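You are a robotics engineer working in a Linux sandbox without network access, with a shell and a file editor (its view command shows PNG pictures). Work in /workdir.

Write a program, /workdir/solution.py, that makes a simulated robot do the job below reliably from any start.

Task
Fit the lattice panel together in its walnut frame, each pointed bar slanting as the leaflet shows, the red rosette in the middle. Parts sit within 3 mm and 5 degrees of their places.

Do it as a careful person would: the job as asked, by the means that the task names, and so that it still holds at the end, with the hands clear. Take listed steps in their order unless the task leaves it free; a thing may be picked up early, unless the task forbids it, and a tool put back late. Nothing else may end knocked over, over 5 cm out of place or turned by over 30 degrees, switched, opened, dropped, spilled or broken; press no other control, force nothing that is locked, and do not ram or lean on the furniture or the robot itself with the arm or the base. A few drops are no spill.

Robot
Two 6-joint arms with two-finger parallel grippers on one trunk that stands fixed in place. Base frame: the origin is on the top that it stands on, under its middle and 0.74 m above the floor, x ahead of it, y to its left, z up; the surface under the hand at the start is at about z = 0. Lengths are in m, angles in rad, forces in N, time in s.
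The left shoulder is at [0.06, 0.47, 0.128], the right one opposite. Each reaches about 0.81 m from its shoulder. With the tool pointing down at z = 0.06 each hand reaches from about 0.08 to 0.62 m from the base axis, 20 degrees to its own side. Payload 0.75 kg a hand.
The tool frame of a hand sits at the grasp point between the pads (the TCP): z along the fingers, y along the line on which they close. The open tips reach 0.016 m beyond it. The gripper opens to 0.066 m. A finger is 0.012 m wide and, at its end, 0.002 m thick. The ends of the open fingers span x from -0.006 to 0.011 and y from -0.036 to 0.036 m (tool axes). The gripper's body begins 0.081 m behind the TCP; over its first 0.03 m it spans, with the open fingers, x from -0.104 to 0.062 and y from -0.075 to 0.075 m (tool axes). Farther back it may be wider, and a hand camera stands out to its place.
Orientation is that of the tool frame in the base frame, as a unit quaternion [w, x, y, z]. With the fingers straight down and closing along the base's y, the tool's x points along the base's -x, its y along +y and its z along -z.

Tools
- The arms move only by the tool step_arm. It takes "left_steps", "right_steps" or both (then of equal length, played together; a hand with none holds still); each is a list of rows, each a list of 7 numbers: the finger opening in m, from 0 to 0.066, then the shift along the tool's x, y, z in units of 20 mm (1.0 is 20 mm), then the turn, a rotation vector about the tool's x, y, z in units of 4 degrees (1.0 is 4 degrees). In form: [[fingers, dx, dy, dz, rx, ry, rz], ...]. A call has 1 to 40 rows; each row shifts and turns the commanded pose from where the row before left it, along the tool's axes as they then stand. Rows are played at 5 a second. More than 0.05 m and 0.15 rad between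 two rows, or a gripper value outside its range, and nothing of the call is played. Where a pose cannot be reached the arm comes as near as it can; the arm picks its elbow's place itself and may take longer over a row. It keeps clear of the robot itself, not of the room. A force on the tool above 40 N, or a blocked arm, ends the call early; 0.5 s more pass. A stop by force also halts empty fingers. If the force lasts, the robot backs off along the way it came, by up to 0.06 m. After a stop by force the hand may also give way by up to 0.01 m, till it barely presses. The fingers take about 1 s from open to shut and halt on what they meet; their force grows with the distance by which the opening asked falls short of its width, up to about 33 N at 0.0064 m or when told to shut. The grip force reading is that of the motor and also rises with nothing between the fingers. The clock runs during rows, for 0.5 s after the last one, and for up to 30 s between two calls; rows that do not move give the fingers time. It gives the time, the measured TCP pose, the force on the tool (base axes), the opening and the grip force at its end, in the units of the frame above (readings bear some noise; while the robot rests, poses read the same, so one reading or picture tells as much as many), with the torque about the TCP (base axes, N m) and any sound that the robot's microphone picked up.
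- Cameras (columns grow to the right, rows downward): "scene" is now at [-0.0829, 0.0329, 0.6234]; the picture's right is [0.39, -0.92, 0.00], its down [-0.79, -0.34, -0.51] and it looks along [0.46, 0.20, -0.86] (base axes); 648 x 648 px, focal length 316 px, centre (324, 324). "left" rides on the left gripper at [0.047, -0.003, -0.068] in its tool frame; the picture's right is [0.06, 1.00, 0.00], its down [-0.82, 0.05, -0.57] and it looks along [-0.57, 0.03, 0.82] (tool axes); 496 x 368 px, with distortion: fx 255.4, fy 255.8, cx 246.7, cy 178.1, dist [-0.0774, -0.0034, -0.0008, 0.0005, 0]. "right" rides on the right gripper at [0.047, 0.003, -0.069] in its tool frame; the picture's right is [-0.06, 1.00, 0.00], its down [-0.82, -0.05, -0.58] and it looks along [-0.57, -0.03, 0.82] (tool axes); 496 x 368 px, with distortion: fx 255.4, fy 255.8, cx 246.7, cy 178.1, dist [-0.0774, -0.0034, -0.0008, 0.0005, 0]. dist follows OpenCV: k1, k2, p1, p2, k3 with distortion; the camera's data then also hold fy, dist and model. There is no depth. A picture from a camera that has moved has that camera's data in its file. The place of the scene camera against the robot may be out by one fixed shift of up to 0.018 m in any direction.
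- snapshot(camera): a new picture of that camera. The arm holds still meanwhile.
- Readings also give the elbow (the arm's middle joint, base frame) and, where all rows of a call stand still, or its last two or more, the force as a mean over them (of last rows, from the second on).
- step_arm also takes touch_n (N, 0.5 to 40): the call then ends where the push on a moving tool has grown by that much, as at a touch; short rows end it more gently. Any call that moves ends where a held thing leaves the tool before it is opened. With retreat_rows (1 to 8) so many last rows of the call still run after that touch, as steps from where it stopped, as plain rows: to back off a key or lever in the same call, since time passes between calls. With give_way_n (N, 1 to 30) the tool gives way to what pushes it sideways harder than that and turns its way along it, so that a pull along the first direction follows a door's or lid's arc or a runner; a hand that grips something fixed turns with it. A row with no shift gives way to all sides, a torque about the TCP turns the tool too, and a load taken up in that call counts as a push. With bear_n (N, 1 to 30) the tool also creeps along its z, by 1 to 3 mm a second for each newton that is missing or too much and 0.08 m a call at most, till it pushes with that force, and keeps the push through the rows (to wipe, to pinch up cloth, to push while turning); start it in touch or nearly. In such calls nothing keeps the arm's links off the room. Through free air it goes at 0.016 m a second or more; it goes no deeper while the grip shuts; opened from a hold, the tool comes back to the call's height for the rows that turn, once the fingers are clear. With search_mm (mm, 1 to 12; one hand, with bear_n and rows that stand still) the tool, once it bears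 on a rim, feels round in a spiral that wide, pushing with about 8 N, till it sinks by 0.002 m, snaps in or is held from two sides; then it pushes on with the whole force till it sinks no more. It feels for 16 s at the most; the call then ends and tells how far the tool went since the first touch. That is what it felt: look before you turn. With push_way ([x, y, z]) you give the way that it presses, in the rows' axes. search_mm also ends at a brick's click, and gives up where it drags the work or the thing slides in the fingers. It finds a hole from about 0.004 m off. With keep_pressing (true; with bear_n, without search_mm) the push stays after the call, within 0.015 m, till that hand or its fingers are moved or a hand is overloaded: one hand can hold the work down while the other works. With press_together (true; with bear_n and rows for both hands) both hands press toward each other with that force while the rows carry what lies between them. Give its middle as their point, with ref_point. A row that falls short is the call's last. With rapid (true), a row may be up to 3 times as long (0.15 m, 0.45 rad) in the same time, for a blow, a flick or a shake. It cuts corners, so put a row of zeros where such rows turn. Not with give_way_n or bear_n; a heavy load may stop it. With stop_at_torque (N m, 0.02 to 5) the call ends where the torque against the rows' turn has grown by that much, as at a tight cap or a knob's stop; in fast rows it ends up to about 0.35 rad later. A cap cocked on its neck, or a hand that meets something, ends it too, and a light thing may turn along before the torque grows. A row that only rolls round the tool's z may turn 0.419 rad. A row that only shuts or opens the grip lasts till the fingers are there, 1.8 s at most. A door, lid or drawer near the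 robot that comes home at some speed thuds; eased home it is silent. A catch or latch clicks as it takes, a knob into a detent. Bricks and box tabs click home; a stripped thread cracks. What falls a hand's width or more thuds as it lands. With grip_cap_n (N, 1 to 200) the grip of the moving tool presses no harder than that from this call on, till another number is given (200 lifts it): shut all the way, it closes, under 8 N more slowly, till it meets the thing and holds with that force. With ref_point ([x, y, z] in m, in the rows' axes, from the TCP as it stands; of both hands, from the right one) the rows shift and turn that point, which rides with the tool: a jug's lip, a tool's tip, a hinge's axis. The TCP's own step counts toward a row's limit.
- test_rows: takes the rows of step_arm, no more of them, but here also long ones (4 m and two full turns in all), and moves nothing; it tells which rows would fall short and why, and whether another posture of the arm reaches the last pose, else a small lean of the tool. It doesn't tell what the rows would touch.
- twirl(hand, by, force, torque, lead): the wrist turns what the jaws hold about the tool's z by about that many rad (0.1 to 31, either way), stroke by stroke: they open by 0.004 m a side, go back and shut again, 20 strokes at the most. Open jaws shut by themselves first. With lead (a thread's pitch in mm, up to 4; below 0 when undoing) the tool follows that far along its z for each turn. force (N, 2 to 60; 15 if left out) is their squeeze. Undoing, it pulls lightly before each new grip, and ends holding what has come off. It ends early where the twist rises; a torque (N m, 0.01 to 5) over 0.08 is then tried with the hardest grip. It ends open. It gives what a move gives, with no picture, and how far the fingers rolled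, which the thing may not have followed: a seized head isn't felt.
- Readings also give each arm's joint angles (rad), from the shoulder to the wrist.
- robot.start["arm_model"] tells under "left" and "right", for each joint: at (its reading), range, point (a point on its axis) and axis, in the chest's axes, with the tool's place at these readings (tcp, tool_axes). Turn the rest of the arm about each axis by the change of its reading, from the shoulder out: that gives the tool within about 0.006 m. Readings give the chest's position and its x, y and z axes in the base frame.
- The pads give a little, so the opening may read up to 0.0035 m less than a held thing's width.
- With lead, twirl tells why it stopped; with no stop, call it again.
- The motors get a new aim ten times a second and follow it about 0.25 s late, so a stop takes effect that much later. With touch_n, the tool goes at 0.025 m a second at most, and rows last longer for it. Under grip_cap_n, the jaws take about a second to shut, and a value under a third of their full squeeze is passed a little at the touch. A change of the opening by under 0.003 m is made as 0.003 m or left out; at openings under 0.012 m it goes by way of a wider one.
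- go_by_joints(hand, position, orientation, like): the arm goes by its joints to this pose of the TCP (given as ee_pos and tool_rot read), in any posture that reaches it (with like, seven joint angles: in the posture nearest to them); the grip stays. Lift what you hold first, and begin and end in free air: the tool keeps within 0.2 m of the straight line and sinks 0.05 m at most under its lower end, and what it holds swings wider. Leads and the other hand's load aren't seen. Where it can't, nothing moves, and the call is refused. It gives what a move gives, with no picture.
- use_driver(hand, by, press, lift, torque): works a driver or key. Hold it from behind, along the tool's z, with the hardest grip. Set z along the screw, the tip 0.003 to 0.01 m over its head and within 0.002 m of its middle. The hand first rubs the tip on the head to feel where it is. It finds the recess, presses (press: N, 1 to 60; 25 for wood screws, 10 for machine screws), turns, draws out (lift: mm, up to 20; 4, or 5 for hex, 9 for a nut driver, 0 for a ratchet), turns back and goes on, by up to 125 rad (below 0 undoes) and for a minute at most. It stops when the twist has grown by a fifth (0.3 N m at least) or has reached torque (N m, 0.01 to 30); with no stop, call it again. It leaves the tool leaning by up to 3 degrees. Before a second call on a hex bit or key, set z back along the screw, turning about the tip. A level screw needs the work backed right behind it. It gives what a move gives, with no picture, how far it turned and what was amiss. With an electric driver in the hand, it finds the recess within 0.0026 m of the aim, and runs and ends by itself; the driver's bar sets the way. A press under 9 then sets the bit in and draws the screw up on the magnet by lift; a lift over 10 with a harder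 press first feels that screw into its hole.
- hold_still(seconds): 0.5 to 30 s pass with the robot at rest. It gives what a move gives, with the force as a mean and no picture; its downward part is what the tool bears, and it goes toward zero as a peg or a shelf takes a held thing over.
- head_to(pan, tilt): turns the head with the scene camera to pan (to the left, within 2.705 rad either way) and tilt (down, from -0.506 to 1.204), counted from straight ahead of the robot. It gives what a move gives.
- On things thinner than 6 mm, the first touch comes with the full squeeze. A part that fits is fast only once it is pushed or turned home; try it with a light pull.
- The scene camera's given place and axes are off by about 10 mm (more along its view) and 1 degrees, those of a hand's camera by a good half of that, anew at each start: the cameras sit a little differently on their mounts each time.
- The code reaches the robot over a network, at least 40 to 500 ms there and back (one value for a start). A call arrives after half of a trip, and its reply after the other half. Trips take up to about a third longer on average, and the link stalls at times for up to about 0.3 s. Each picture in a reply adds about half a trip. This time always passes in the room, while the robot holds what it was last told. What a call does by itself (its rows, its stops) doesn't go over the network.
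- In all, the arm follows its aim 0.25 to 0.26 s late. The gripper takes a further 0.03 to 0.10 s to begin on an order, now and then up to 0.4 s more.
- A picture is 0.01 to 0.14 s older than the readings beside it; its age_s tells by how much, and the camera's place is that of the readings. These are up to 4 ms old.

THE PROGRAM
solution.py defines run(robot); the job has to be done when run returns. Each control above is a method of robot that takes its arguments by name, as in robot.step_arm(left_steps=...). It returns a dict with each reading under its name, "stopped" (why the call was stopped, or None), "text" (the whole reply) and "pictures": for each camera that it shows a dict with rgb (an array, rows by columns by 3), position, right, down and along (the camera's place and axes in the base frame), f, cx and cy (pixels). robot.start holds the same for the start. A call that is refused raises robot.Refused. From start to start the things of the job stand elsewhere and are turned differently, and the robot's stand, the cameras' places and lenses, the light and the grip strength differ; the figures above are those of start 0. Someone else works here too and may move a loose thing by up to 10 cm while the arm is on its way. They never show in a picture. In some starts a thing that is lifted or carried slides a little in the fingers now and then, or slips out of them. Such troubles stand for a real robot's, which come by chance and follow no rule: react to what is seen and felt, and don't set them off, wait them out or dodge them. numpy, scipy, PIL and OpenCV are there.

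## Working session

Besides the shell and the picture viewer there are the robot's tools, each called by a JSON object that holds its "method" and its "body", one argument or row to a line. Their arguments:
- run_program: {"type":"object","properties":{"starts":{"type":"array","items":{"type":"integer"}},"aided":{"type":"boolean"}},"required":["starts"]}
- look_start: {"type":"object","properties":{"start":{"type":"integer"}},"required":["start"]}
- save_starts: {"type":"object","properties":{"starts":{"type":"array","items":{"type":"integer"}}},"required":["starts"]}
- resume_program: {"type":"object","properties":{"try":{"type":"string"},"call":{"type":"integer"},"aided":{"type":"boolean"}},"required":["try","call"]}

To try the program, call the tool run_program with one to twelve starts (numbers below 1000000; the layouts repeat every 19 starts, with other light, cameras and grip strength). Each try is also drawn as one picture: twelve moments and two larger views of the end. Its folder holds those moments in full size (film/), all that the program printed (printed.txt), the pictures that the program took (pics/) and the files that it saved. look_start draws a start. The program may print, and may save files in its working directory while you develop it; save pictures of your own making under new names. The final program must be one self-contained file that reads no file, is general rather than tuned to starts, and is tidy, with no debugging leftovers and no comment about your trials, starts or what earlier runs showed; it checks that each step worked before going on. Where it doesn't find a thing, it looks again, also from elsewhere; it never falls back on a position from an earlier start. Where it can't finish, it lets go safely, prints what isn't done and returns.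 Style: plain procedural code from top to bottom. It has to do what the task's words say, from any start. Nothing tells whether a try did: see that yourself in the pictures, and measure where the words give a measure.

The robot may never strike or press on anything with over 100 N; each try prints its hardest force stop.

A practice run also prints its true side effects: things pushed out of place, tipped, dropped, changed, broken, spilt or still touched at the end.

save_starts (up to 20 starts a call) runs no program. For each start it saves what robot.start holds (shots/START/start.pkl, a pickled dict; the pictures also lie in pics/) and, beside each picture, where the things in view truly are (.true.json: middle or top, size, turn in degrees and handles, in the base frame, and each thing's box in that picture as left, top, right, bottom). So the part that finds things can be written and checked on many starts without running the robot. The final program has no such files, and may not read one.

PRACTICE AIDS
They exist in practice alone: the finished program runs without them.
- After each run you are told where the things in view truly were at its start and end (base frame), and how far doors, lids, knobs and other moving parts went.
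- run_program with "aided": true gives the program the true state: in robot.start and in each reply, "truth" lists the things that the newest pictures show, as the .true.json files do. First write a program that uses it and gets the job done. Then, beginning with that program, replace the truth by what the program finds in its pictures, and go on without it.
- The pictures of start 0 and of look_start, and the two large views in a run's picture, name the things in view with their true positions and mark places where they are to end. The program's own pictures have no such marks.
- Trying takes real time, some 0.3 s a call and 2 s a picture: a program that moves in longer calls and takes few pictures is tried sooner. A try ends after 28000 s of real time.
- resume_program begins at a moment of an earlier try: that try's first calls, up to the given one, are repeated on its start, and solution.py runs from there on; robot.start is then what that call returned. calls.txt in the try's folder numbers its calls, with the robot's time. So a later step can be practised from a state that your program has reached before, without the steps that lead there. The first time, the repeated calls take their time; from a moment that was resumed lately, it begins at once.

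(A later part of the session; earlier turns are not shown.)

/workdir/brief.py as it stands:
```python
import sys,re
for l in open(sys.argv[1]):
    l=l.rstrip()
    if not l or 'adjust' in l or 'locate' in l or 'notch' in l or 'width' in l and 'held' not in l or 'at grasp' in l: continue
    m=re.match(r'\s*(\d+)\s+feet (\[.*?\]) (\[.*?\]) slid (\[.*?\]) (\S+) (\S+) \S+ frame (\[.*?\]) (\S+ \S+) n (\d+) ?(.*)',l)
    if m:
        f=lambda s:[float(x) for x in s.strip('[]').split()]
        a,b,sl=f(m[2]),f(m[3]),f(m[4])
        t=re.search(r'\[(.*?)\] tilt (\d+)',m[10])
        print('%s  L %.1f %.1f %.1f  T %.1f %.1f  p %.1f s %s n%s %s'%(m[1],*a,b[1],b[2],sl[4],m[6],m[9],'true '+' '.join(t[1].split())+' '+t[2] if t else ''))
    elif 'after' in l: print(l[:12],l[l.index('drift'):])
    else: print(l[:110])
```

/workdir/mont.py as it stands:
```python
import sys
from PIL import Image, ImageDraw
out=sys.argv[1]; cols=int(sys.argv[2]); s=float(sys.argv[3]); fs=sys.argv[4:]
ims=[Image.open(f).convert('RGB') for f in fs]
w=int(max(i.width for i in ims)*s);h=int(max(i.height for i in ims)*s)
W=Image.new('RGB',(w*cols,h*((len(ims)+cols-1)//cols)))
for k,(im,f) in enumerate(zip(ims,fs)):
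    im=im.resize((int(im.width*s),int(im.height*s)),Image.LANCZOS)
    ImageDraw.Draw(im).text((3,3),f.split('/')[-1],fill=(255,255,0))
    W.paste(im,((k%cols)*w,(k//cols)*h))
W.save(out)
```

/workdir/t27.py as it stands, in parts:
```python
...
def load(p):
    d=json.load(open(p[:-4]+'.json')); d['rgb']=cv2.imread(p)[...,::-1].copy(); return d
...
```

```bash
cd /workdir; for s in 204 205; do echo == $s; python3 brief.py runs/017_start$s/notes.txt | grep -v ' L \|  hover\|  lead\|  home\|  trail\|  down\|release\|held slid\|offered\|survey' | cut -c1-150 | awk '/DROP/{f=1} f' | head -48; done; grep -h "LOST" runs/01[0-6]*/notes.txt | head
```

```text
== 204
 253 DROP upper [318.7 180.7  37.6] frame [349.7  61.8]
 253 LOST 0.0
 282 inspect 0.91/49/-1.5 0.98/45/-1.6 0.97/30/-1.8 - - - - - - - - - -
 287 inspect 0.97/45/-1.5 0.98/48/-1.2 0.98/35/-1.3 - - - - - - - - - -
 291 inspect 0.95/50/-1.9 0.99/53/-1.4 0.97/32/-1.3 - - - - - - - - - -
 291 fallen strip [382.8  62.9  16.3] yaw -84 lean [-1.7 -2.3] support 0.89 met 26 n 43 true [377.  66.  15.] 
 291 fallen strip [317.2  58.1  20.2] yaw -85 lean [ 1.7 -0. ] support 0.94 met 34 n 44 true [313.  60.  15.] 
 291 fallen strip [348.   93.7  15.7] yaw 5 lean [1.3 0.4] support 0.97 met 31 n 45 true [342.  95.  15.] yaw 
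 291 search 0 [('strip', 317, 195, 9), ('strip', 347, 93, 15)] [1, 1, 1, 0, 0, 0, 0, 0, 0, 0, 0, 0, 0]
 291 move strip [348.   93.7  15.7] -> [  0. -32.] left pitch 0 cost 12.0 direct 12.0
 315 fallen strip [342.9  93.3  15.9] yaw 5 lean [-1.2  0.8] support 0.95 met 35 n 46 true [342.  95.  15.] ya
 315 move strip [342.9  93.3  15.9] -> [  0. -32.] left pitch 0 cost 17.0 direct 17.0
 320 fallen strip [344.4  93.6  16. ] yaw 5 lean [-1.5  1.3] support 0.93 met 33 n 47 true [342.  95.  15.] ya
 320 move strip [344.4  93.6  16. ] -> [  0. -32.] left pitch 0 cost 22.0 direct 22.0
 326 fallen strip [348.4  93.1  13.1] yaw 5 lean [-0.7  0.3] support 0.97 met 31 n 48 true [342.  95.  15.] ya
 331 fallen strip [349.1  92.9  16.6] yaw 5 lean [-6.1 -0.5] support 0.96 met 44 n 49 true [342.  95.  15.] ya
 335 fallen strip [345.2  93.5  16. ] yaw 5 lean [-0.1  0.7] support 0.96 met 32 n 50 true [342.  95.  15.] ya
 340 fallen strip [342.2  92.1  17.1] yaw 5 lean [-6.5 -0.8] support 0.94 met 32 n 51 true [342.  95.  15.] ya
 344 fallen strip [363.1  95.   15.5] yaw 5 lean [-0.2 -0.6] support 0.97 met 32 n 52 true [342.  95.  15.] ya
 356 fallen strip [343.9  92.9  17.1] yaw 5 lean [0.3 0.2] support 0.99 met 46 n 53 true [342.  95.  15.] yaw 
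 356 move upper [343.9  92.9  17.1] -> [  0. -32.] left pitch 0 cost 27.0 direct 27.0
 367 fallen strip [347.1  92.9  18.9] yaw 5 lean [-4.   0.4] support 0.94 met 41 n 54 true [342.  95.  15.] ya
 373 fallen strip [346.7  93.5  13.5] yaw 5 lean [-0.1 -0.7] support 0.96 met 27 n 55 true [342.  95.  15.] ya
 378 fallen strip [342.9  91.9  15.3] yaw 5 lean [-8.2  0.1] support 0.92 met 31 n 56 true [342.  95.  15.] ya
 383 fallen strip [343.3  93.2  15.3] yaw 5 lean [-0.1  0.6] support 0.95 met 34 n 57 true [342.  95.  15.] ya
 387 fallen strip [345.   92.5  18.4] yaw 5 lean [-7.1 -0.7] support 0.93 met 35 n 58 true [342.  95.  15.] ya
 391 fallen strip [338.4  92.6  14.5] yaw 5 lean [ 0.2 -0.4] support 0.94 met 30 n 59 true [342.  95.  15.] ya
 391 move upper [338.4  92.6  14.5] -> [  0. -32.] left pitch 0 cost 32.0 direct 32.0
 397 fallen strip [317.6  56.   14.5] yaw -84 lean [-2.5 -1.1] support 0.96 met 32 n 60 true [313.  60.  15.] 
 405 fallen strip [319.8  50.7  16.1] yaw -85 lean [5.4 1.1] support 0.97 met 47 n 61 true [313.  60.  15.] ya
 411 fallen strip [319.2  46.5  15.5] yaw -85 lean [0.5 1.6] support 0.98 met 31 n 62 true [313.  60.  15.] ya
 416 fallen strip [317.6  62.3  19.4] yaw -85 lean [ 0.9 -0.6] support 0.98 met 49 n 63 true [313.  60.  15.] 
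 421 fallen strip [317.4  64.8  19.2] yaw -85 lean [1.3 0.6] support 0.96 met 47 n 64 true [313.  60.  15.] ya
 437 NO PANEL 0.55 74*
 437 NOT SEEN slid [-0.   0.2 -0.  -0.  -0.  -0.1] 0.64 0.64 25
 486   RETRY
 488 SET DOWN
 502 move strip [317.5 195.5   9. ] -> [  0. -32.] left pitch 0 cost 0.0 direct 0.0
 507 fallen strip [316.4 185.3  24.5] yaw -23 lean [ 0.9 -9.6] support 0.95 met 51 n 76 true [311. 187.  25.] 
 514 fallen strip [315.5 184.9  27.9] yaw -22 lean [ 2.3 -6.6] support 0.88 met 56 n 78 true [311. 187.  25.] 
 521 fallen strip [314.5 184.8  33.7] yaw -23 lean [  3.1 -10.7] support 0.87 met 53 n 80 true [311. 187.  25.
 527 fallen strip [314.5 184.8  30.8] yaw -22 lean [ 3.2 -6.8] support 0.84 met 54 n 82 true [311. 187.  25.] 
 534 fallen strip [316.7 184.8  22.9] yaw -23 lean [ -0.3 -10. ] support 0.83 met 35 n 84 true [311. 187.  25.
 541 fallen strip [315.5 185.3  27.7] yaw -23 lean [ 1.3 -9.7] support 0.88 met 56 n 86 true [311. 187.  25.] 
 541 move upper [315.5 185.3  27.7] -> [  0. -32.] left pitch 0 cost 5.0 direct 5.0
 549 fallen strip [314.9 185.1  32.1] yaw -23 lean [  1.9 -11.1] support 0.92 met 54 n 88 true [311. 187.  25.
 556 fallen strip [314.3 185.   31.2] yaw -23 lean [ 2.5 -9.7] support 0.87 met 54 n 90 true [311. 187.  25.] 
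 602   after drift [-2.1  6.6]
== 205
 154 DROP lower [333.4 155.5  43.8] frame [361.3 158.8]
 154 LOST 0.0
 181 inspect 0.99/44/-1.6 - - - - - - - - - . - -
 186 inspect 0.98/42/-1.7 - - - - . - - - - - - -
 190 inspect 0.99/49/-1.7 - - - - - - - - - . - -
 190 fallen strip [394.7 160.1  18.2] yaw -80 lean [-1.5 -0.1] support 0.93 met 34 n 19 true [390. 165.  15.] 
 190 fallen strip [387.  173.7  21.2] yaw -80 lean [3.4 0.3] support 0.96 met 32 n 20 true [390. 165.  15.] ya
 190 fallen flat_strip [396.3 176.4  10. ] yaw -80 lean [ 1.3 -0.1] support 0.94 met 17 n 21 true [390. 165.  
 190 search 0 [('strip', 365, 357, 9), ('strip', 371, 432, 9), ('strip', 344, 306, 9), ('strip', 386, 173, 21)
 190 move strip [387.  173.7  21.2] -> [-32.   0.] left pitch 0 cost 12.0 direct 12.0
 208 fallen strip [391.7 163.5  17.6] yaw -81 lean [ 1.7 -1.1] support 0.94 met 34 n 22 true [390. 165.  15.] 
 208 move strip [391.7 163.5  17.6] -> [-32.   0.] left pitch 0 cost 17.0 direct 17.0
 214 fallen strip [393.5 163.   17.3] yaw -80 lean [-0.9 -1.3] support 0.94 met 35 n 23 true [390. 165.  15.] 
 214 move strip [393.5 163.   17.3] -> [-32.   0.] left pitch 0 cost 22.0 direct 22.0
 220 fallen strip [392.7 164.   15.2] yaw -80 lean [1.  0.2] support 0.96 met 30 n 24 true [390. 165.  15.] ya
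 226 fallen strip [392.7 167.3  16.2] yaw -80 lean [ 3.9 -0.4] support 0.98 met 50 n 25 true [390. 165.  15.] 
 230 fallen strip [393.1 162.5  21.2] yaw -80 lean [7.5 2.2] support 0.91 met 39 n 26 true [390. 165.  15.] ya
 235 fallen strip [392.3 163.7  16.1] yaw -80 lean [0.4 1. ] support 0.97 met 31 n 27 true [390. 165.  15.] ya
 240 fallen strip [392.  166.3  16.1] yaw -80 lean [-0.9 -0.1] support 0.98 met 52 n 28 true [390. 165.  15.] 
 282   after drift [-1.8  2.9]
 282 move strip [365.5 357.5   9. ] -> [ 0. 32.] left pitch 0 cost 0.0 direct 0.0
 331   after drift [-1.4  3.5]
 331 move strip [371.5 432.5   9. ] -> [  0. -32.] left pitch 0 cost 0.0 direct 0.0
 382   after drift [-0.8  2.9]
 382 move rosette [221.5 465.5  13. ] -> [0. 0.] left pitch 0 cost 0.3 direct 0.3
 438   after drift [-0.9  2.9]
 438 move bar [200.  54.   9.] -> [64. 64.] left pitch 0 cost 0.0 direct 0.0
 478   after drift [-0.1  2.7]
 478 move bar [374. -27.   9.] -> [-64.   0.] left pitch -23 cost 1.6 direct 1.6
 525   after drift [-0.3  2.4]
 525 move bar [104.   6.   9.] -> [ 0. 64.] left pitch -23 cost 3.0 direct 3.0
 566   after drift [-0.6  2.2]
 566 move bar [ 485. -144.    9.] -> [  0. -64.] right pitch 33 cost 5.8 direct 5.8
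 616   after drift [-1.3  2.9]
 616 move bar [  86. -132.    9.] -> [ 64. -64.] right pitch 33 cost 8.0 direct 8.0
 662   after drift [-0.7  4.4]
 662 move bar [ 272. -171.    9.] -> [-64.  64.] left pitch -23 cost 9.3 direct 9.3
 694 DROP bar [306.4 192.4  56.6] frame [361.4 160.1]
 694 LOST 0.0
 719 inspect - 0.87/32/-1.6 0.89/31/-1.6 0.92/21/-2.0 0.91/37/-2.3 0.93/26/-0.7 - 0.84/10/-4.1 0.97/24/-1.1 0.
 724 inspect - 0.81/43/-1.6 0.80/31/-1.7 0.91/23/-1.9 0.95/36/-1.5 . - 0.98/13/-1.9 0.93/21/-0.9 0.86/18/-1.3 
 729 inspect - 0.87/42/-3.0 0.78/25/-1.7 0.94/32/-1.2 0.95/36/-1.2 0.98/13/-1.6 - 0.90/12/-2.0 0.93/15/-2.6 0.
 729 fallen bar [414.1 233.2  17.4] yaw -33 lean [-0.8 -5.4] support 0.96 met 24 n 134 true [410. 234.  15.] y
 729 fallen bar [409.2 201.7  18.9] yaw 11 lean [-1.7 -2.4] support 0.96 met 20 n 135 true [410. 234.  15.] ya
 729 fallen flat_bar [429.4 111.9  26.9] yaw 50 lean [31.3  4.5] support 0.82 met 11 n 136 true [433. 109.  15
 729 search 0 [('bar', 257, -245, 9), ('bar', 374, -308, 9), ('bar', 414, 233, 17)] [0, 1, 1, 1, 1, 1, 0, 1, 1
 729 move strip [344.5 306.5   9. ] -> [32.  0.] left pitch 0 cost 0.0 direct 0.0
 741 fallen flat_strip [347.5 309.8   3. ] yaw -4 lean [ 1.7 -0.3] support 0.97 met 29 n 138 true [343. 310.  Traceback (most recent call last):
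  File "/workdir/brief.py", line 11, in <module>
    elif 'after' in l: print(l[:12],l[l.index('drift'):])
                                      ~~~~~~~^^^^^^^^^
ValueError: substring not found
```

```bash
cd /workdir; awk '$1>=420 && $1<=507' runs/017_start204/notes.txt | cut -c1-190 | tail -22; grep STOP runs/017_start204/notes.txt | cut -c1-250; echo; awk '$1>=1126 && $1<=1290' runs/017_start203/notes.txt | cut -c1-170 | head -50
```

```text
 429 at grasp [-0.5 -0.6  1.   0.2 -0.3  0.1] [-1.5, 0.3, 1.6]
 430 width 6.8
 432 held slid [-0.2  0.8 -0.4 -0.8  0.1 -0. ] 0.73 0.73 29 width 6.8
 437 NO PANEL 0.55 74*
 437 NOT SEEN slid [-0.   0.2 -0.  -0.  -0.  -0.1] 0.64 0.64 25
 450 survey [350.3  64.3] ['strip', 'bar', 'bar', 'bar', 'bar', 'bar', 'bar', 'bar', 'bar', 'rosette']
 461    feet [ 3.   1.3 36.1] [ 3.6  1.1 51. ] slid [-0.   0.3 -0.1  0.  -0.1 -0.2] 0.67 0.67 22 frame [-0.6 -2.5  0.1 -1.1] 0.61 74** n 68 true [-3.1  1.4 41.7] tilt 5
 461   hover
 463    feet [-5.3 -0.7 22.4] [-4.9 -3.3 34.4] slid [-0. -0. -0.  0. -0.  0.] 0.64 0.64 24 frame [-0.3  0.2  0.2 -0. ] 0.61 68* n 69 true [-11.5  -2.9  25.7] tilt 4
 465    feet [-4.1 -1.2 24.8] [-3.8 -1.7 35.9] slid [-0.  0. -0.  0. -0. -0.] 0.60 0.60 22 frame [ 0.1  0.1 -0.3  0. ] 0.62 71* n 70 true [-10.4  -2.   27.7] tilt 3
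 467    feet [-21.4  -1.4  13.4] [ 55.3   0.8 167.4] slid [24.6  1.1 57.3 -0.8 49.3 -0.5] 0.56 0.61 22 frame [ 0.  -0.1  0.3 -0. ] 0.61 71 n 71 true [-11.4  -1.9  28.7] tilt 4
 472    feet [-5.8  2.2 19. ] [-4.9 -1.4 36.6] slid [-0.1 -1.1 -5.7 -0.1  1.3  0.5] 0.23 0.60 16 frame [ 0.4  0.  -0.6 -0.1] 0.73 68 n 72 true [-9.3 -1.1 18.7] tilt 3
 472   lead
 479    feet [-5.1  4.6 20.1] [-4.1  3.8 39.9] slid [-0.3 -0.   0.1 -0.   0.1  0. ] 0.61 0.61 15 frame [ 0.1 -0.2 -0.1 -0. ] 0.72 68 n 73 true [-8.   2.8 20.7] tilt 3
 479   lead again
 486    feet [-5.2  6.3 17.9] [-4.3  4.4 36.7] slid [ 0.  -0.  -0.2 -0.  -0.2  0. ] 0.62 0.62 15 frame [-0.6  1.7 -0.1 -0.4] 0.73 69 n 74 true [-7.8  4.8 17.7] tilt 3
 486   RETRY
 488 SET DOWN
 502 move strip [317.5 195.5   9. ] -> [  0. -32.] left pitch 0 cost 0.0 direct 0.0
 507 locate strip [ 2.5 -7.1  6.   0.1 -0.1 -3.6] support 0.63 met 32
 507 fallen strip [316.4 185.3  24.5] yaw -23 lean [ 0.9 -9.6] support 0.95 met 51 n 76 true [311. 187.  25.] yaw -23.0 tilt 170
 507 notch 0.00 1.00 [170]
 250 STOP stopped in row 7 (left hand): the held thing left the tool; the commanded pose is now the measured one ['stopped in row 7 (left hand): the held thing left the tool; the commanded pose is now the measured one']
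 616 STOP stopped in row 4 (left hand): the held thing left the tool; the commanded pose is now the measured one ['stopped in row 4 (left hand): the held thing left the tool; the commanded pose is now the measured one']
1024 STOP stopped in row 5 (left hand): the force on the tool passed its limit at 40 N (the readings are from after the stop); the commanded pose is now the measured one ['stopped in row 5 (left hand): the force on the tool passed its limit at 40 N (
1212 STOP stopped in row 5 (left hand): the force on the tool passed its limit at 50 N (the readings are from after the stop); the commanded pose is now the measured one ['stopped in row 5 (left hand): the force on the tool passed its limit at 50 N (
2241 STOP stopped in row 5 (left hand): the force on the tool passed its limit at 40 N (the readings are from after the stop); the commanded pose is now the measured one ['stopped in row 5 (left hand): the force on the tool passed its limit at 40 N (
2244 STOP stopped in row 14 (left hand): the force on the tool passed its limit at 40 N (the readings are from after the stop); the commanded pose is now the measured one ['stopped in row 14 (left hand): the force on the tool passed its limit at 40 N

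1126 locate bar [ 3.4 -0.3  2.3 -0.1 -0.   2.5] support 0.34 met 12
1126 fallen flat_bar [ 90.1 -79.9   2.9] yaw 54 lean [ 1.5 -0.8] support 0.91 met 34 n 189 true [ 94. -80.   4.] yaw -126.0 tilt 90
1126 move flat_bar [ 90.1 -79.9   2.9] -> [-64.   0.] left pitch 23 cost 13.3 direct 13.3
1138 locate flat_bar [ 0.8 -1.3  1.  -0.2  0.1  0.5] support 0.81 met 21
1140 locate flat_bar [-0.4 -0.3 -0.2 -0.3  0.2  0.1] support 0.83 met 28
1145 BLOCKED [-1.   2.9 -6.2  1.   0.4 -0.1]
1146 move flat_bar [ 90.5 -81.5   3.7] -> [-64.   0.] left pitch 23 cost 17.2 direct 17.2
1149 locate flat_bar [ 0.3  0.   0.2 -0.3  0.1 -0.1] support 0.77 met 23
1149 fallen flat_bar [ 85.7 -84.6  -1.5] yaw 55 lean [-0.8  3.5] support 0.91 met 24 n 193 true [ 94. -80.   4.] yaw -126.0 tilt 90
1152 locate flat_bar [ 5.3  3.1  5.2  2.9 -1.2 -1.3] support 0.79 met 24
1152 fallen flat_bar [ 86.1 -84.9  -0.3] yaw 55 lean [0.1 2.9] support 0.85 met 30 n 195 true [ 94. -80.   4.] yaw -126.0 tilt 90
1155 locate flat_bar [-0.3 -0.1 -0.3 -0.4  0.2  0.1] support 0.78 met 26
1155 fallen flat_bar [ 90.2 -81.8   3.1] yaw 54 lean [0.5 0.7] support 0.84 met 28 n 197 true [ 94. -80.   4.] yaw -126.0 tilt 90
1160 at grasp [-3.7  0.7 -4.6  0.2  0.1 -0.1] [1.9, -0.9, 5.4]
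1162 width 0.0
1167 move flat_bar [ 90.6 -81.6   3.5] -> [-64.   0.] left pitch 23 cost 22.4 direct 22.4
1168 locate flat_bar [-4.8  2.8  0.5 -0.2  0.2  2.4] support 0.87 met 29
1171 locate flat_bar [-0.2 -0.3 -0.2 -0.4  0.1  0. ] support 0.79 met 24
1171 fallen flat_bar [ 80.7 -82.6  -1.3] yaw 58 lean [0.1 3.6] support 0.87 met 30 n 200 true [ 89. -78.   4.] yaw -124.0 tilt 90
1173 locate flat_bar [ 4.9  3.4  4.6  2.5 -1.8 -1.1] support 0.79 met 26
1173 fallen flat_bar [ 85.3 -79.4   3.1] yaw 57 lean [0.3 0.7] support 0.87 met 29 n 202 true [ 89. -78.   4.] yaw -124.0 tilt 90
1176 locate flat_bar [-0.   0.4  0.5 -0.4  0.2  0. ] support 0.78 met 26
1176 fallen flat_bar [ 81.3 -81.9  -0.4] yaw 58 lean [-1.  3.] support 0.92 met 26 n 204 true [ 89. -78.   4.] yaw -124.0 tilt 90
1179 locate flat_bar [ 4.4  3.   4.1  2.7 -0.6 -1.2] support 0.82 met 23
1181 locate flat_bar [-0.2  0.4 -0.  -0.3  0.1 -0.1] support 0.78 met 25
1181 fallen flat_bar [ 81.4 -81.2   0.2] yaw 57 lean [12.   1.2] support 0.85 met 31 n 207 true [ 89. -78.   4.] yaw -124.0 tilt 90
1181 move flat_bar [ 85.5 -78.5   3.8] -> [-64.   0.] left pitch 23 cost 27.4 direct 27.4
1186 locate flat_bar [ 0.2 -0.2  0.2 -0.2  0.1 -0.1] support 0.78 met 23
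1186 fallen flat_bar [ 80.7 -82.1  -1.4] yaw 58 lean [-0.   3.3] support 0.92 met 24 n 209 true [ 89. -78.   4.] yaw -124.0 tilt 90
1188 locate flat_bar [ 4.8  2.9  5.1  2.4 -1.6 -1. ] support 0.79 met 25
1188 fallen flat_bar [ 81.4 -82.4   0.1] yaw 58 lean [-0.5  2.7] support 0.96 met 21 n 211 true [ 89. -78.   4.] yaw -124.0 tilt 90
1194 at grasp [  4.3   6.5 -10.3   1.6   0.6   0.5] [-1.8, 10.0, 0.7]
1196 width 0.0
1200 move flat_bar [ 81.4 -82.4   0.1] -> [-64.   0.] left pitch 23 cost 37.0 direct 37.1
1202 locate flat_bar [-1.3  6.2  3.6  2.3 -0.5  5.6] support 0.98 met 34
1204 locate flat_bar [ 0.2  0.1  0.1 -0.4  0.1  0.1] support 0.79 met 26
1204 fallen flat_bar [ 76.2 -79.8  -0.7] yaw 64 lean [-1.   3.3] support 0.88 met 27 n 214 true [ 84. -75.   4.] yaw -117.0 tilt 90
1207 locate flat_bar [ 4.4  3.9  4.9  3.3 -0.5 -1.3] support 0.86 met 19
1209 locate flat_bar [-0.2 -0.2 -0.5 -0.4  0.1  0.1] support 0.79 met 25
1209 fallen flat_bar [ 79.8 -76.5   3.1] yaw 63 lean [1.4 0.7] support 0.92 met 23 n 217 true [ 84. -75.   4.] yaw -117.0 tilt 90
1215 at grasp [-5.7  1.2 -4.9  0.7  0.4 -0.4] [4.1, 1.5, 6.9]
1216 width 0.0
1234 survey [342.3  44.3] ['bar']
1248 inspect 0.94/44/-1.1 0.93/30/-1.5 0.93/33/-1.4 0.86/25/-1.5 0.93/37/-1.9 0.90/17/-3.5 0.96/20/-1.6 0.84/13/-2.5 0.89/22/-0.9 0.94/14/-2.7 . - 0.97/17/-1.2
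1254 inspect 0.88/34/-1.4 0.93/43/-1.1 0.91/31/-1.6 0.88/23/-1.5 0.93/36/-2.5 0.69/7/-1.2 0.94/11/-1.3 0.95/16/-1.1 0.96/22/-1.8 0.95/19/-1.4 0.97/24/-0.3 - 0.86/14/-2.0
1259 inspect 0.92/33/-1.4 0.93/43/-2.2 0.90/25/-1.4 0.86/27/-1.2 0.86/37/-2.7 0.94/17/-1.1 0.93/18/-1.0 0.93/15/-1.1 0.93/11/-1.0 0.92/18/-1.3 . - 0.95/20/-2.7
1259 fallen bar [407.1 106.3  17.6] yaw -48 lean [-1.6 11.6] support 0.90 met 20 n 221 true [406. 111.  15.] yaw 136.0 tilt 0
1259 fallen bar [274.2 109.3  18.1] yaw 47 lean [-0.6 -3.1] support 0.97 met 24 n 222 true [278. 108.  15.] yaw 46.0 tilt 0
1259 fallen bar [268.6 -13.5  19.1] yaw -49 lean [  2.1 -14. ] support 0.96 met 18 n 223 true [280. -19.  15.] yaw -44.0 tilt 0
1259 search 0 [('bar', 74, -71, 9), ('bar', 274, 109, 18)] [1, 1, 1, 1, 1, 1, 1, 1, 1, 1, 1, 0, 1]
```

```bash
cd /workdir; grep -l "NOT HELD\|LOST\|slip" runs/014*/notes.txt runs/014*/printed.txt runs/01[0-3]*/notes.txt 2>/dev/null; grep -h -i "leaves\|left the\|slipped\|thud" runs/*/notes.txt | cut -c1-220 | head -20; cat t38.py | head -40
```

```text
runs/014_start104/printed.txt
 250 STOP stopped in row 7 (left hand): the held thing left the tool; the commanded pose is now the measured one ['stopped in row 7 (left hand): the held thing left the tool; the commanded pose is now the measured one']
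 616 STOP stopped in row 4 (left hand): the held thing left the tool; the commanded pose is now the measured one ['stopped in row 4 (left hand): the held thing left the tool; the commanded pose is now the measured one']
 152 STOP stopped in row 4 (left hand): the held thing left the tool; the commanded pose is now the measured one ['stopped in row 4 (left hand): the held thing left the tool; the commanded pose is now the measured one']
import pickle, time
exec(open('dev.py').read())
save=lambda *a,**k:None
D=pickle.load(open('data/014_start100.pkl','rb'))
def view_of(d):
    v = make_view(d['pic'], d['arm'].get('mat')); v['T'] = d['T']; mask_fingers(v, d['tool'], d['arm']['width']); return v
prev=[dict(done=False)]*13
for i,d in enumerate(D):
    if d['caller']!='insert': continue
    v=view_of(d); job=dict(places=d['places'],seen=d['seen'],frame=d['frame'],home=d['frame'][:2,3],parts=[]); DBG['truth']=d['truth']
    bodies=see_panel(job,v); DBG['seated']=[]; t0=time.time()
    r=[seated(v,bodies,p) for p in job['places']]
    print(i,''.join('+' if x>0 else '-' if x else '.' for x in r),''.join(str(int(p['done'])) for p in job['places']),'%.1fs'%(time.time()-t0),*[s for s,x,p in zip(DBG['seated'],r,job['places']) if (x>0)!=p['done'] and (x or p['done']) and (p['done'] or float(s[:4])>0.4)])
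    new=[p for p,q in zip(job['places'],prev) if p['done'] and not q['done']]; prev=[dict(p) for p in job['places']]
    if new:
        new[0]['done']=False; t0=time.time()
        find_fallen(job,v,SORT[new[0]['kind']],job['frame'][:2,3],0.12); print('   %.1fs'%(time.time()-t0))
```

```bash
cd /workdir; awk '$1>=602 && $1<=660' runs/017_start204/notes.txt | cut -c1-190 | head -22; echo; grep -n -B8 -A6 "LOST\|width 0.0\|NOT SEEN" runs/014_start104/printed.txt | cut -c1-200 | head -50; grep -h "STOP" runs/01[2-6]*/printed.txt runs/01[2-6]*/notes.txt | cut -c1-160 | sort | uniq | head
```

```text
 602   after ok 0.95/21/-1.6 drift [-2.1  6.6]
 602 move rosette [371.5 429.5  13. ] -> [0. 0.] left pitch 0 cost 0.0 direct 0.0
 609 locate rosette [-0.   1.1 -0.1  0.4  0.2  0. ] support 0.96 met 70
 610 locate rosette [ 0.1 -0.  -0.5 -0.1  0.4  0. ] support 0.95 met 86
 613 at grasp [ 0.   0.2 -0.1  0.1 -0.  -0.1] [0.7, -0.6, 1.8]
 614 width 53.0
 616 STOP stopped in row 4 (left hand): the held thing left the tool; the commanded pose is now the measured one ['stopped in row 4 (left hand): the held thing left the tool; the commanded p
 616 NOT HELD 0.0 slid [ 0.  -0.1 -0.2 -0.  -0.2 -0. ] 0.92 0.92 21
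 616 move rosette [371.6 430.6  12.4] -> [0. 0.] left pitch 0 cost 5.0 direct 5.0
 620 locate rosette [ 1.5  2.6  0.2  0.8 -0.3 -0. ] support 0.96 met 78
 621 locate rosette [ 0.3 -0.  -0.4 -0.1  0.4  0. ] support 0.96 met 87
 624 at grasp [-1.  -1.1 -0.3 -0.1  0.3 -0.1] [0.9, -1.4, 2.4]
 625 width 53.3
 627 held slid [-1.1  0.5  0.2 -0.2  0.7  0. ] 0.98 0.98 93 width 53.3
 634 DROP rosette [363.4 330.3  48.9] frame [346.1  66.4]
 634 LOST 0.0
 644 survey [346.3  68.3] ['strip', 'strip', 'bar', 'bar', 'bar', 'bar', 'bar', 'bar', 'bar', 'bar', 'rosette']
 657 inspect 0.99/46/-1.5 - - 0.98/27/-1.3 - - - - - - . - -

112- 245 locate strip [-6.  -2.5 -0.   0.   0.  -1. ] support 0.96 met 49
113- 245 notch 0.00 0.51 [180]
114- 247 locate upper [0.5 0.3 0.  0.  0.  0.1] support 0.90 met 27
115- 249 at grasp [ 0.3 -0.3  0.9 -0.1 -0.1 -0.1] [0.9, -0.5, 2.2]
116- 250 width 6.7
117- 252 held slid [-0.  -1.4  1.9 -0.1  0.8  0.6] 0.74 0.74 23 width 6.7
118- 252 SET DOWN False
119-  t=257 STOP stopped in row 1 (left hand): the held thing left the tool; the commanded pose is now the measured one ['stopped in row 1 (left hand): the held thing left the tool; the commanded pose
120: 257 LOST 0.0
121- 267 survey [218.3 -55.7] ['strip', 'bar', 'bar', 'bar', 'bar', 'bar', 'bar', 'bar', 'bar', 'rosette']
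122- 267 move upper [383.5  51.5] -> [  0. -32.] right pitch 12 cost 1.3 direct 1.3
123- 276 locate strip [-0.6  0.5 -0.2  0.   0.  -0.1] support 0.96 met 48
124- 276 notch 0.00 0.81 [180]
125- 278 locate upper [-0.5 -0.5  0.1  0.   0.  -0. ] support 0.99 met 31
126- 281 at grasp [ 0.6  0.9 -0.1 -0.  -0.2  0.1] [-6.0, -8.8, -0.3]
  t=257 STOP stopped in row 1 (left hand): the held thing left the tool; the commanded pose is now the measured one ['stopped in row 1 (left hand): the held thi
```

```bash
cd /workdir; ls runs/017_start203/d19[0-9]*; python3 mont.py v/m.png 3 0.55 runs/017_start203/d19[0-2]*.jpg runs/017_start203/d19[6-8]*.jpg; python3 - <<'EOF'
import pickle,numpy as np
np.set_printoptions(precision=3,suppress=True,linewidth=200)
F=pickle.load(open('runs/017_start203/follows.pkl','rb'))
for f in F:
    if 1135<f['time']<1165: print('%.0f'%f['time'],f['caller'],'miss',f['miss']*1e3,'tq',f['torque'],'end',f['end'])
EOF
```

```text
runs/017_start203/d190_locate.jpg
runs/017_start203/d191_locate.jpg
runs/017_start203/d192_locate.jpg
runs/017_start203/d193_fallen.jpg
runs/017_start203/d194_locate.jpg
runs/017_start203/d195_fallen.jpg
runs/017_start203/d196_locate.jpg
runs/017_start203/d197_fallen.jpg
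runs/017_start203/d198_locate.jpg
runs/017_start203/d199_locate.jpg
1138 ['swing', 'travel', 'approach'] miss [ -6.371  -0.26   -2.177  16.937 -26.693 -11.923] tq [ 0.216 -0.838 -0.72  -0.001  0.001  0.   ] end [ 1.249  0.696  1.129  0.501  1.393 -1.006]
1140 ['glide', 'approach', 'fetch'] miss [ 3.519  0.233 -1.679 10.429 -2.522  8.083] tq [-0.319 -1.464 -0.982 -0.     0.001  0.   ] end [ 1.251  0.727  1.165  0.537  1.325 -1.02 ]
1143 ['glide', 'fetch', 'bring'] miss [ 4.876  1.001  4.121 -5.348 -1.43  10.802] tq [-1.33  -4.949 -2.815 -0.001  0.001  0.   ] end [ 1.275  0.741  1.212  0.557  1.246 -1.039]
1144 ['glide', 'settle', 'fetch'] miss [  0.601  -1.586   4.993 -14.58   -3.185   1.214] tq [ 0.194 -1.399  0.644  0.    -0.003  0.   ] end [ 1.284  0.742  1.208  0.559  1.242 -1.043]
1145 ['glide', 'settle', 'fetch'] miss [  1.01   -2.88    6.169 -16.967  -7.423   2.152] tq [ 0.039 -1.322  0.727  0.    -0.003  0.   ] end [ 1.285  0.742  1.202  0.556  1.242 -1.039]
1146 ['glide', 'fetch', 'bring'] miss [ -1.528  -1.13    5.253 -15.833  -2.968  -2.226] tq [-0.099  1.68   1.136  0.001 -0.001 -0.   ] end [ 1.249  0.697  1.169  0.543  1.332 -1.03 ]
1148 ['glide', 'swing', 'travel'] miss [-0.124 -1.452  2.84  -6.872  1.535  3.02 ] tq [ 0.283  1.932  1.201  0.001 -0.001 -0.   ] end [ 1.249  0.673  1.135  0.542  1.375 -1.001]
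1149 ['swing', 'travel', 'approach'] miss [-0.781 -0.755  2.27  -5.612 -0.641 -2.139] tq [-0.19  -1.276 -1.061 -0.001  0.001 -0.   ] end [ 1.229  0.69   1.132  0.534  1.389 -1.018]
1152 ['glide', 'approach', 'fetch'] miss [ 1.236 -0.661  2.171  0.265 -4.766 -0.384] tq [-0.345 -0.987 -0.91  -0.     0.001 -0.   ] end [ 1.25   0.692  1.259  0.6    1.226 -1.086]
1155 ['glide', 'approach', 'fetch'] miss [ 0.5    0.111 -0.137 -9.287  2.411 -0.847] tq [ 0.387 -0.925  0.99   0.    -0.003  0.   ] end [ 1.253  0.716  1.184  0.551  1.307 -1.041]
1158 ['glide', 'fetch', 'bring'] miss [ 3.562 -0.639  4.585  1.111 -0.713  6.118] tq [-1.758 -4.753 -2.725 -0.001  0.001  0.   ] end [ 1.279  0.751  1.193  0.553  1.26  -1.03 ]
1159 ['glide', 'settle', 'fetch'] miss [ 3.659 -0.541  4.585 -2.336 -1.349  0.844] tq [-1.797 -3.634 -2.044 -0.     0.001  0.   ] end [ 1.278  0.75   1.194  0.554  1.259 -1.037]
1160 ['glide', 'settle', 'fetch'] miss [ 3.658 -0.741  4.579 -3.378 -2.247  1.218] tq [-0.823 -2.749 -1.661 -0.001  0.001  0.   ] end [ 1.279  0.75   1.195  0.554  1.258 -1.037]
```

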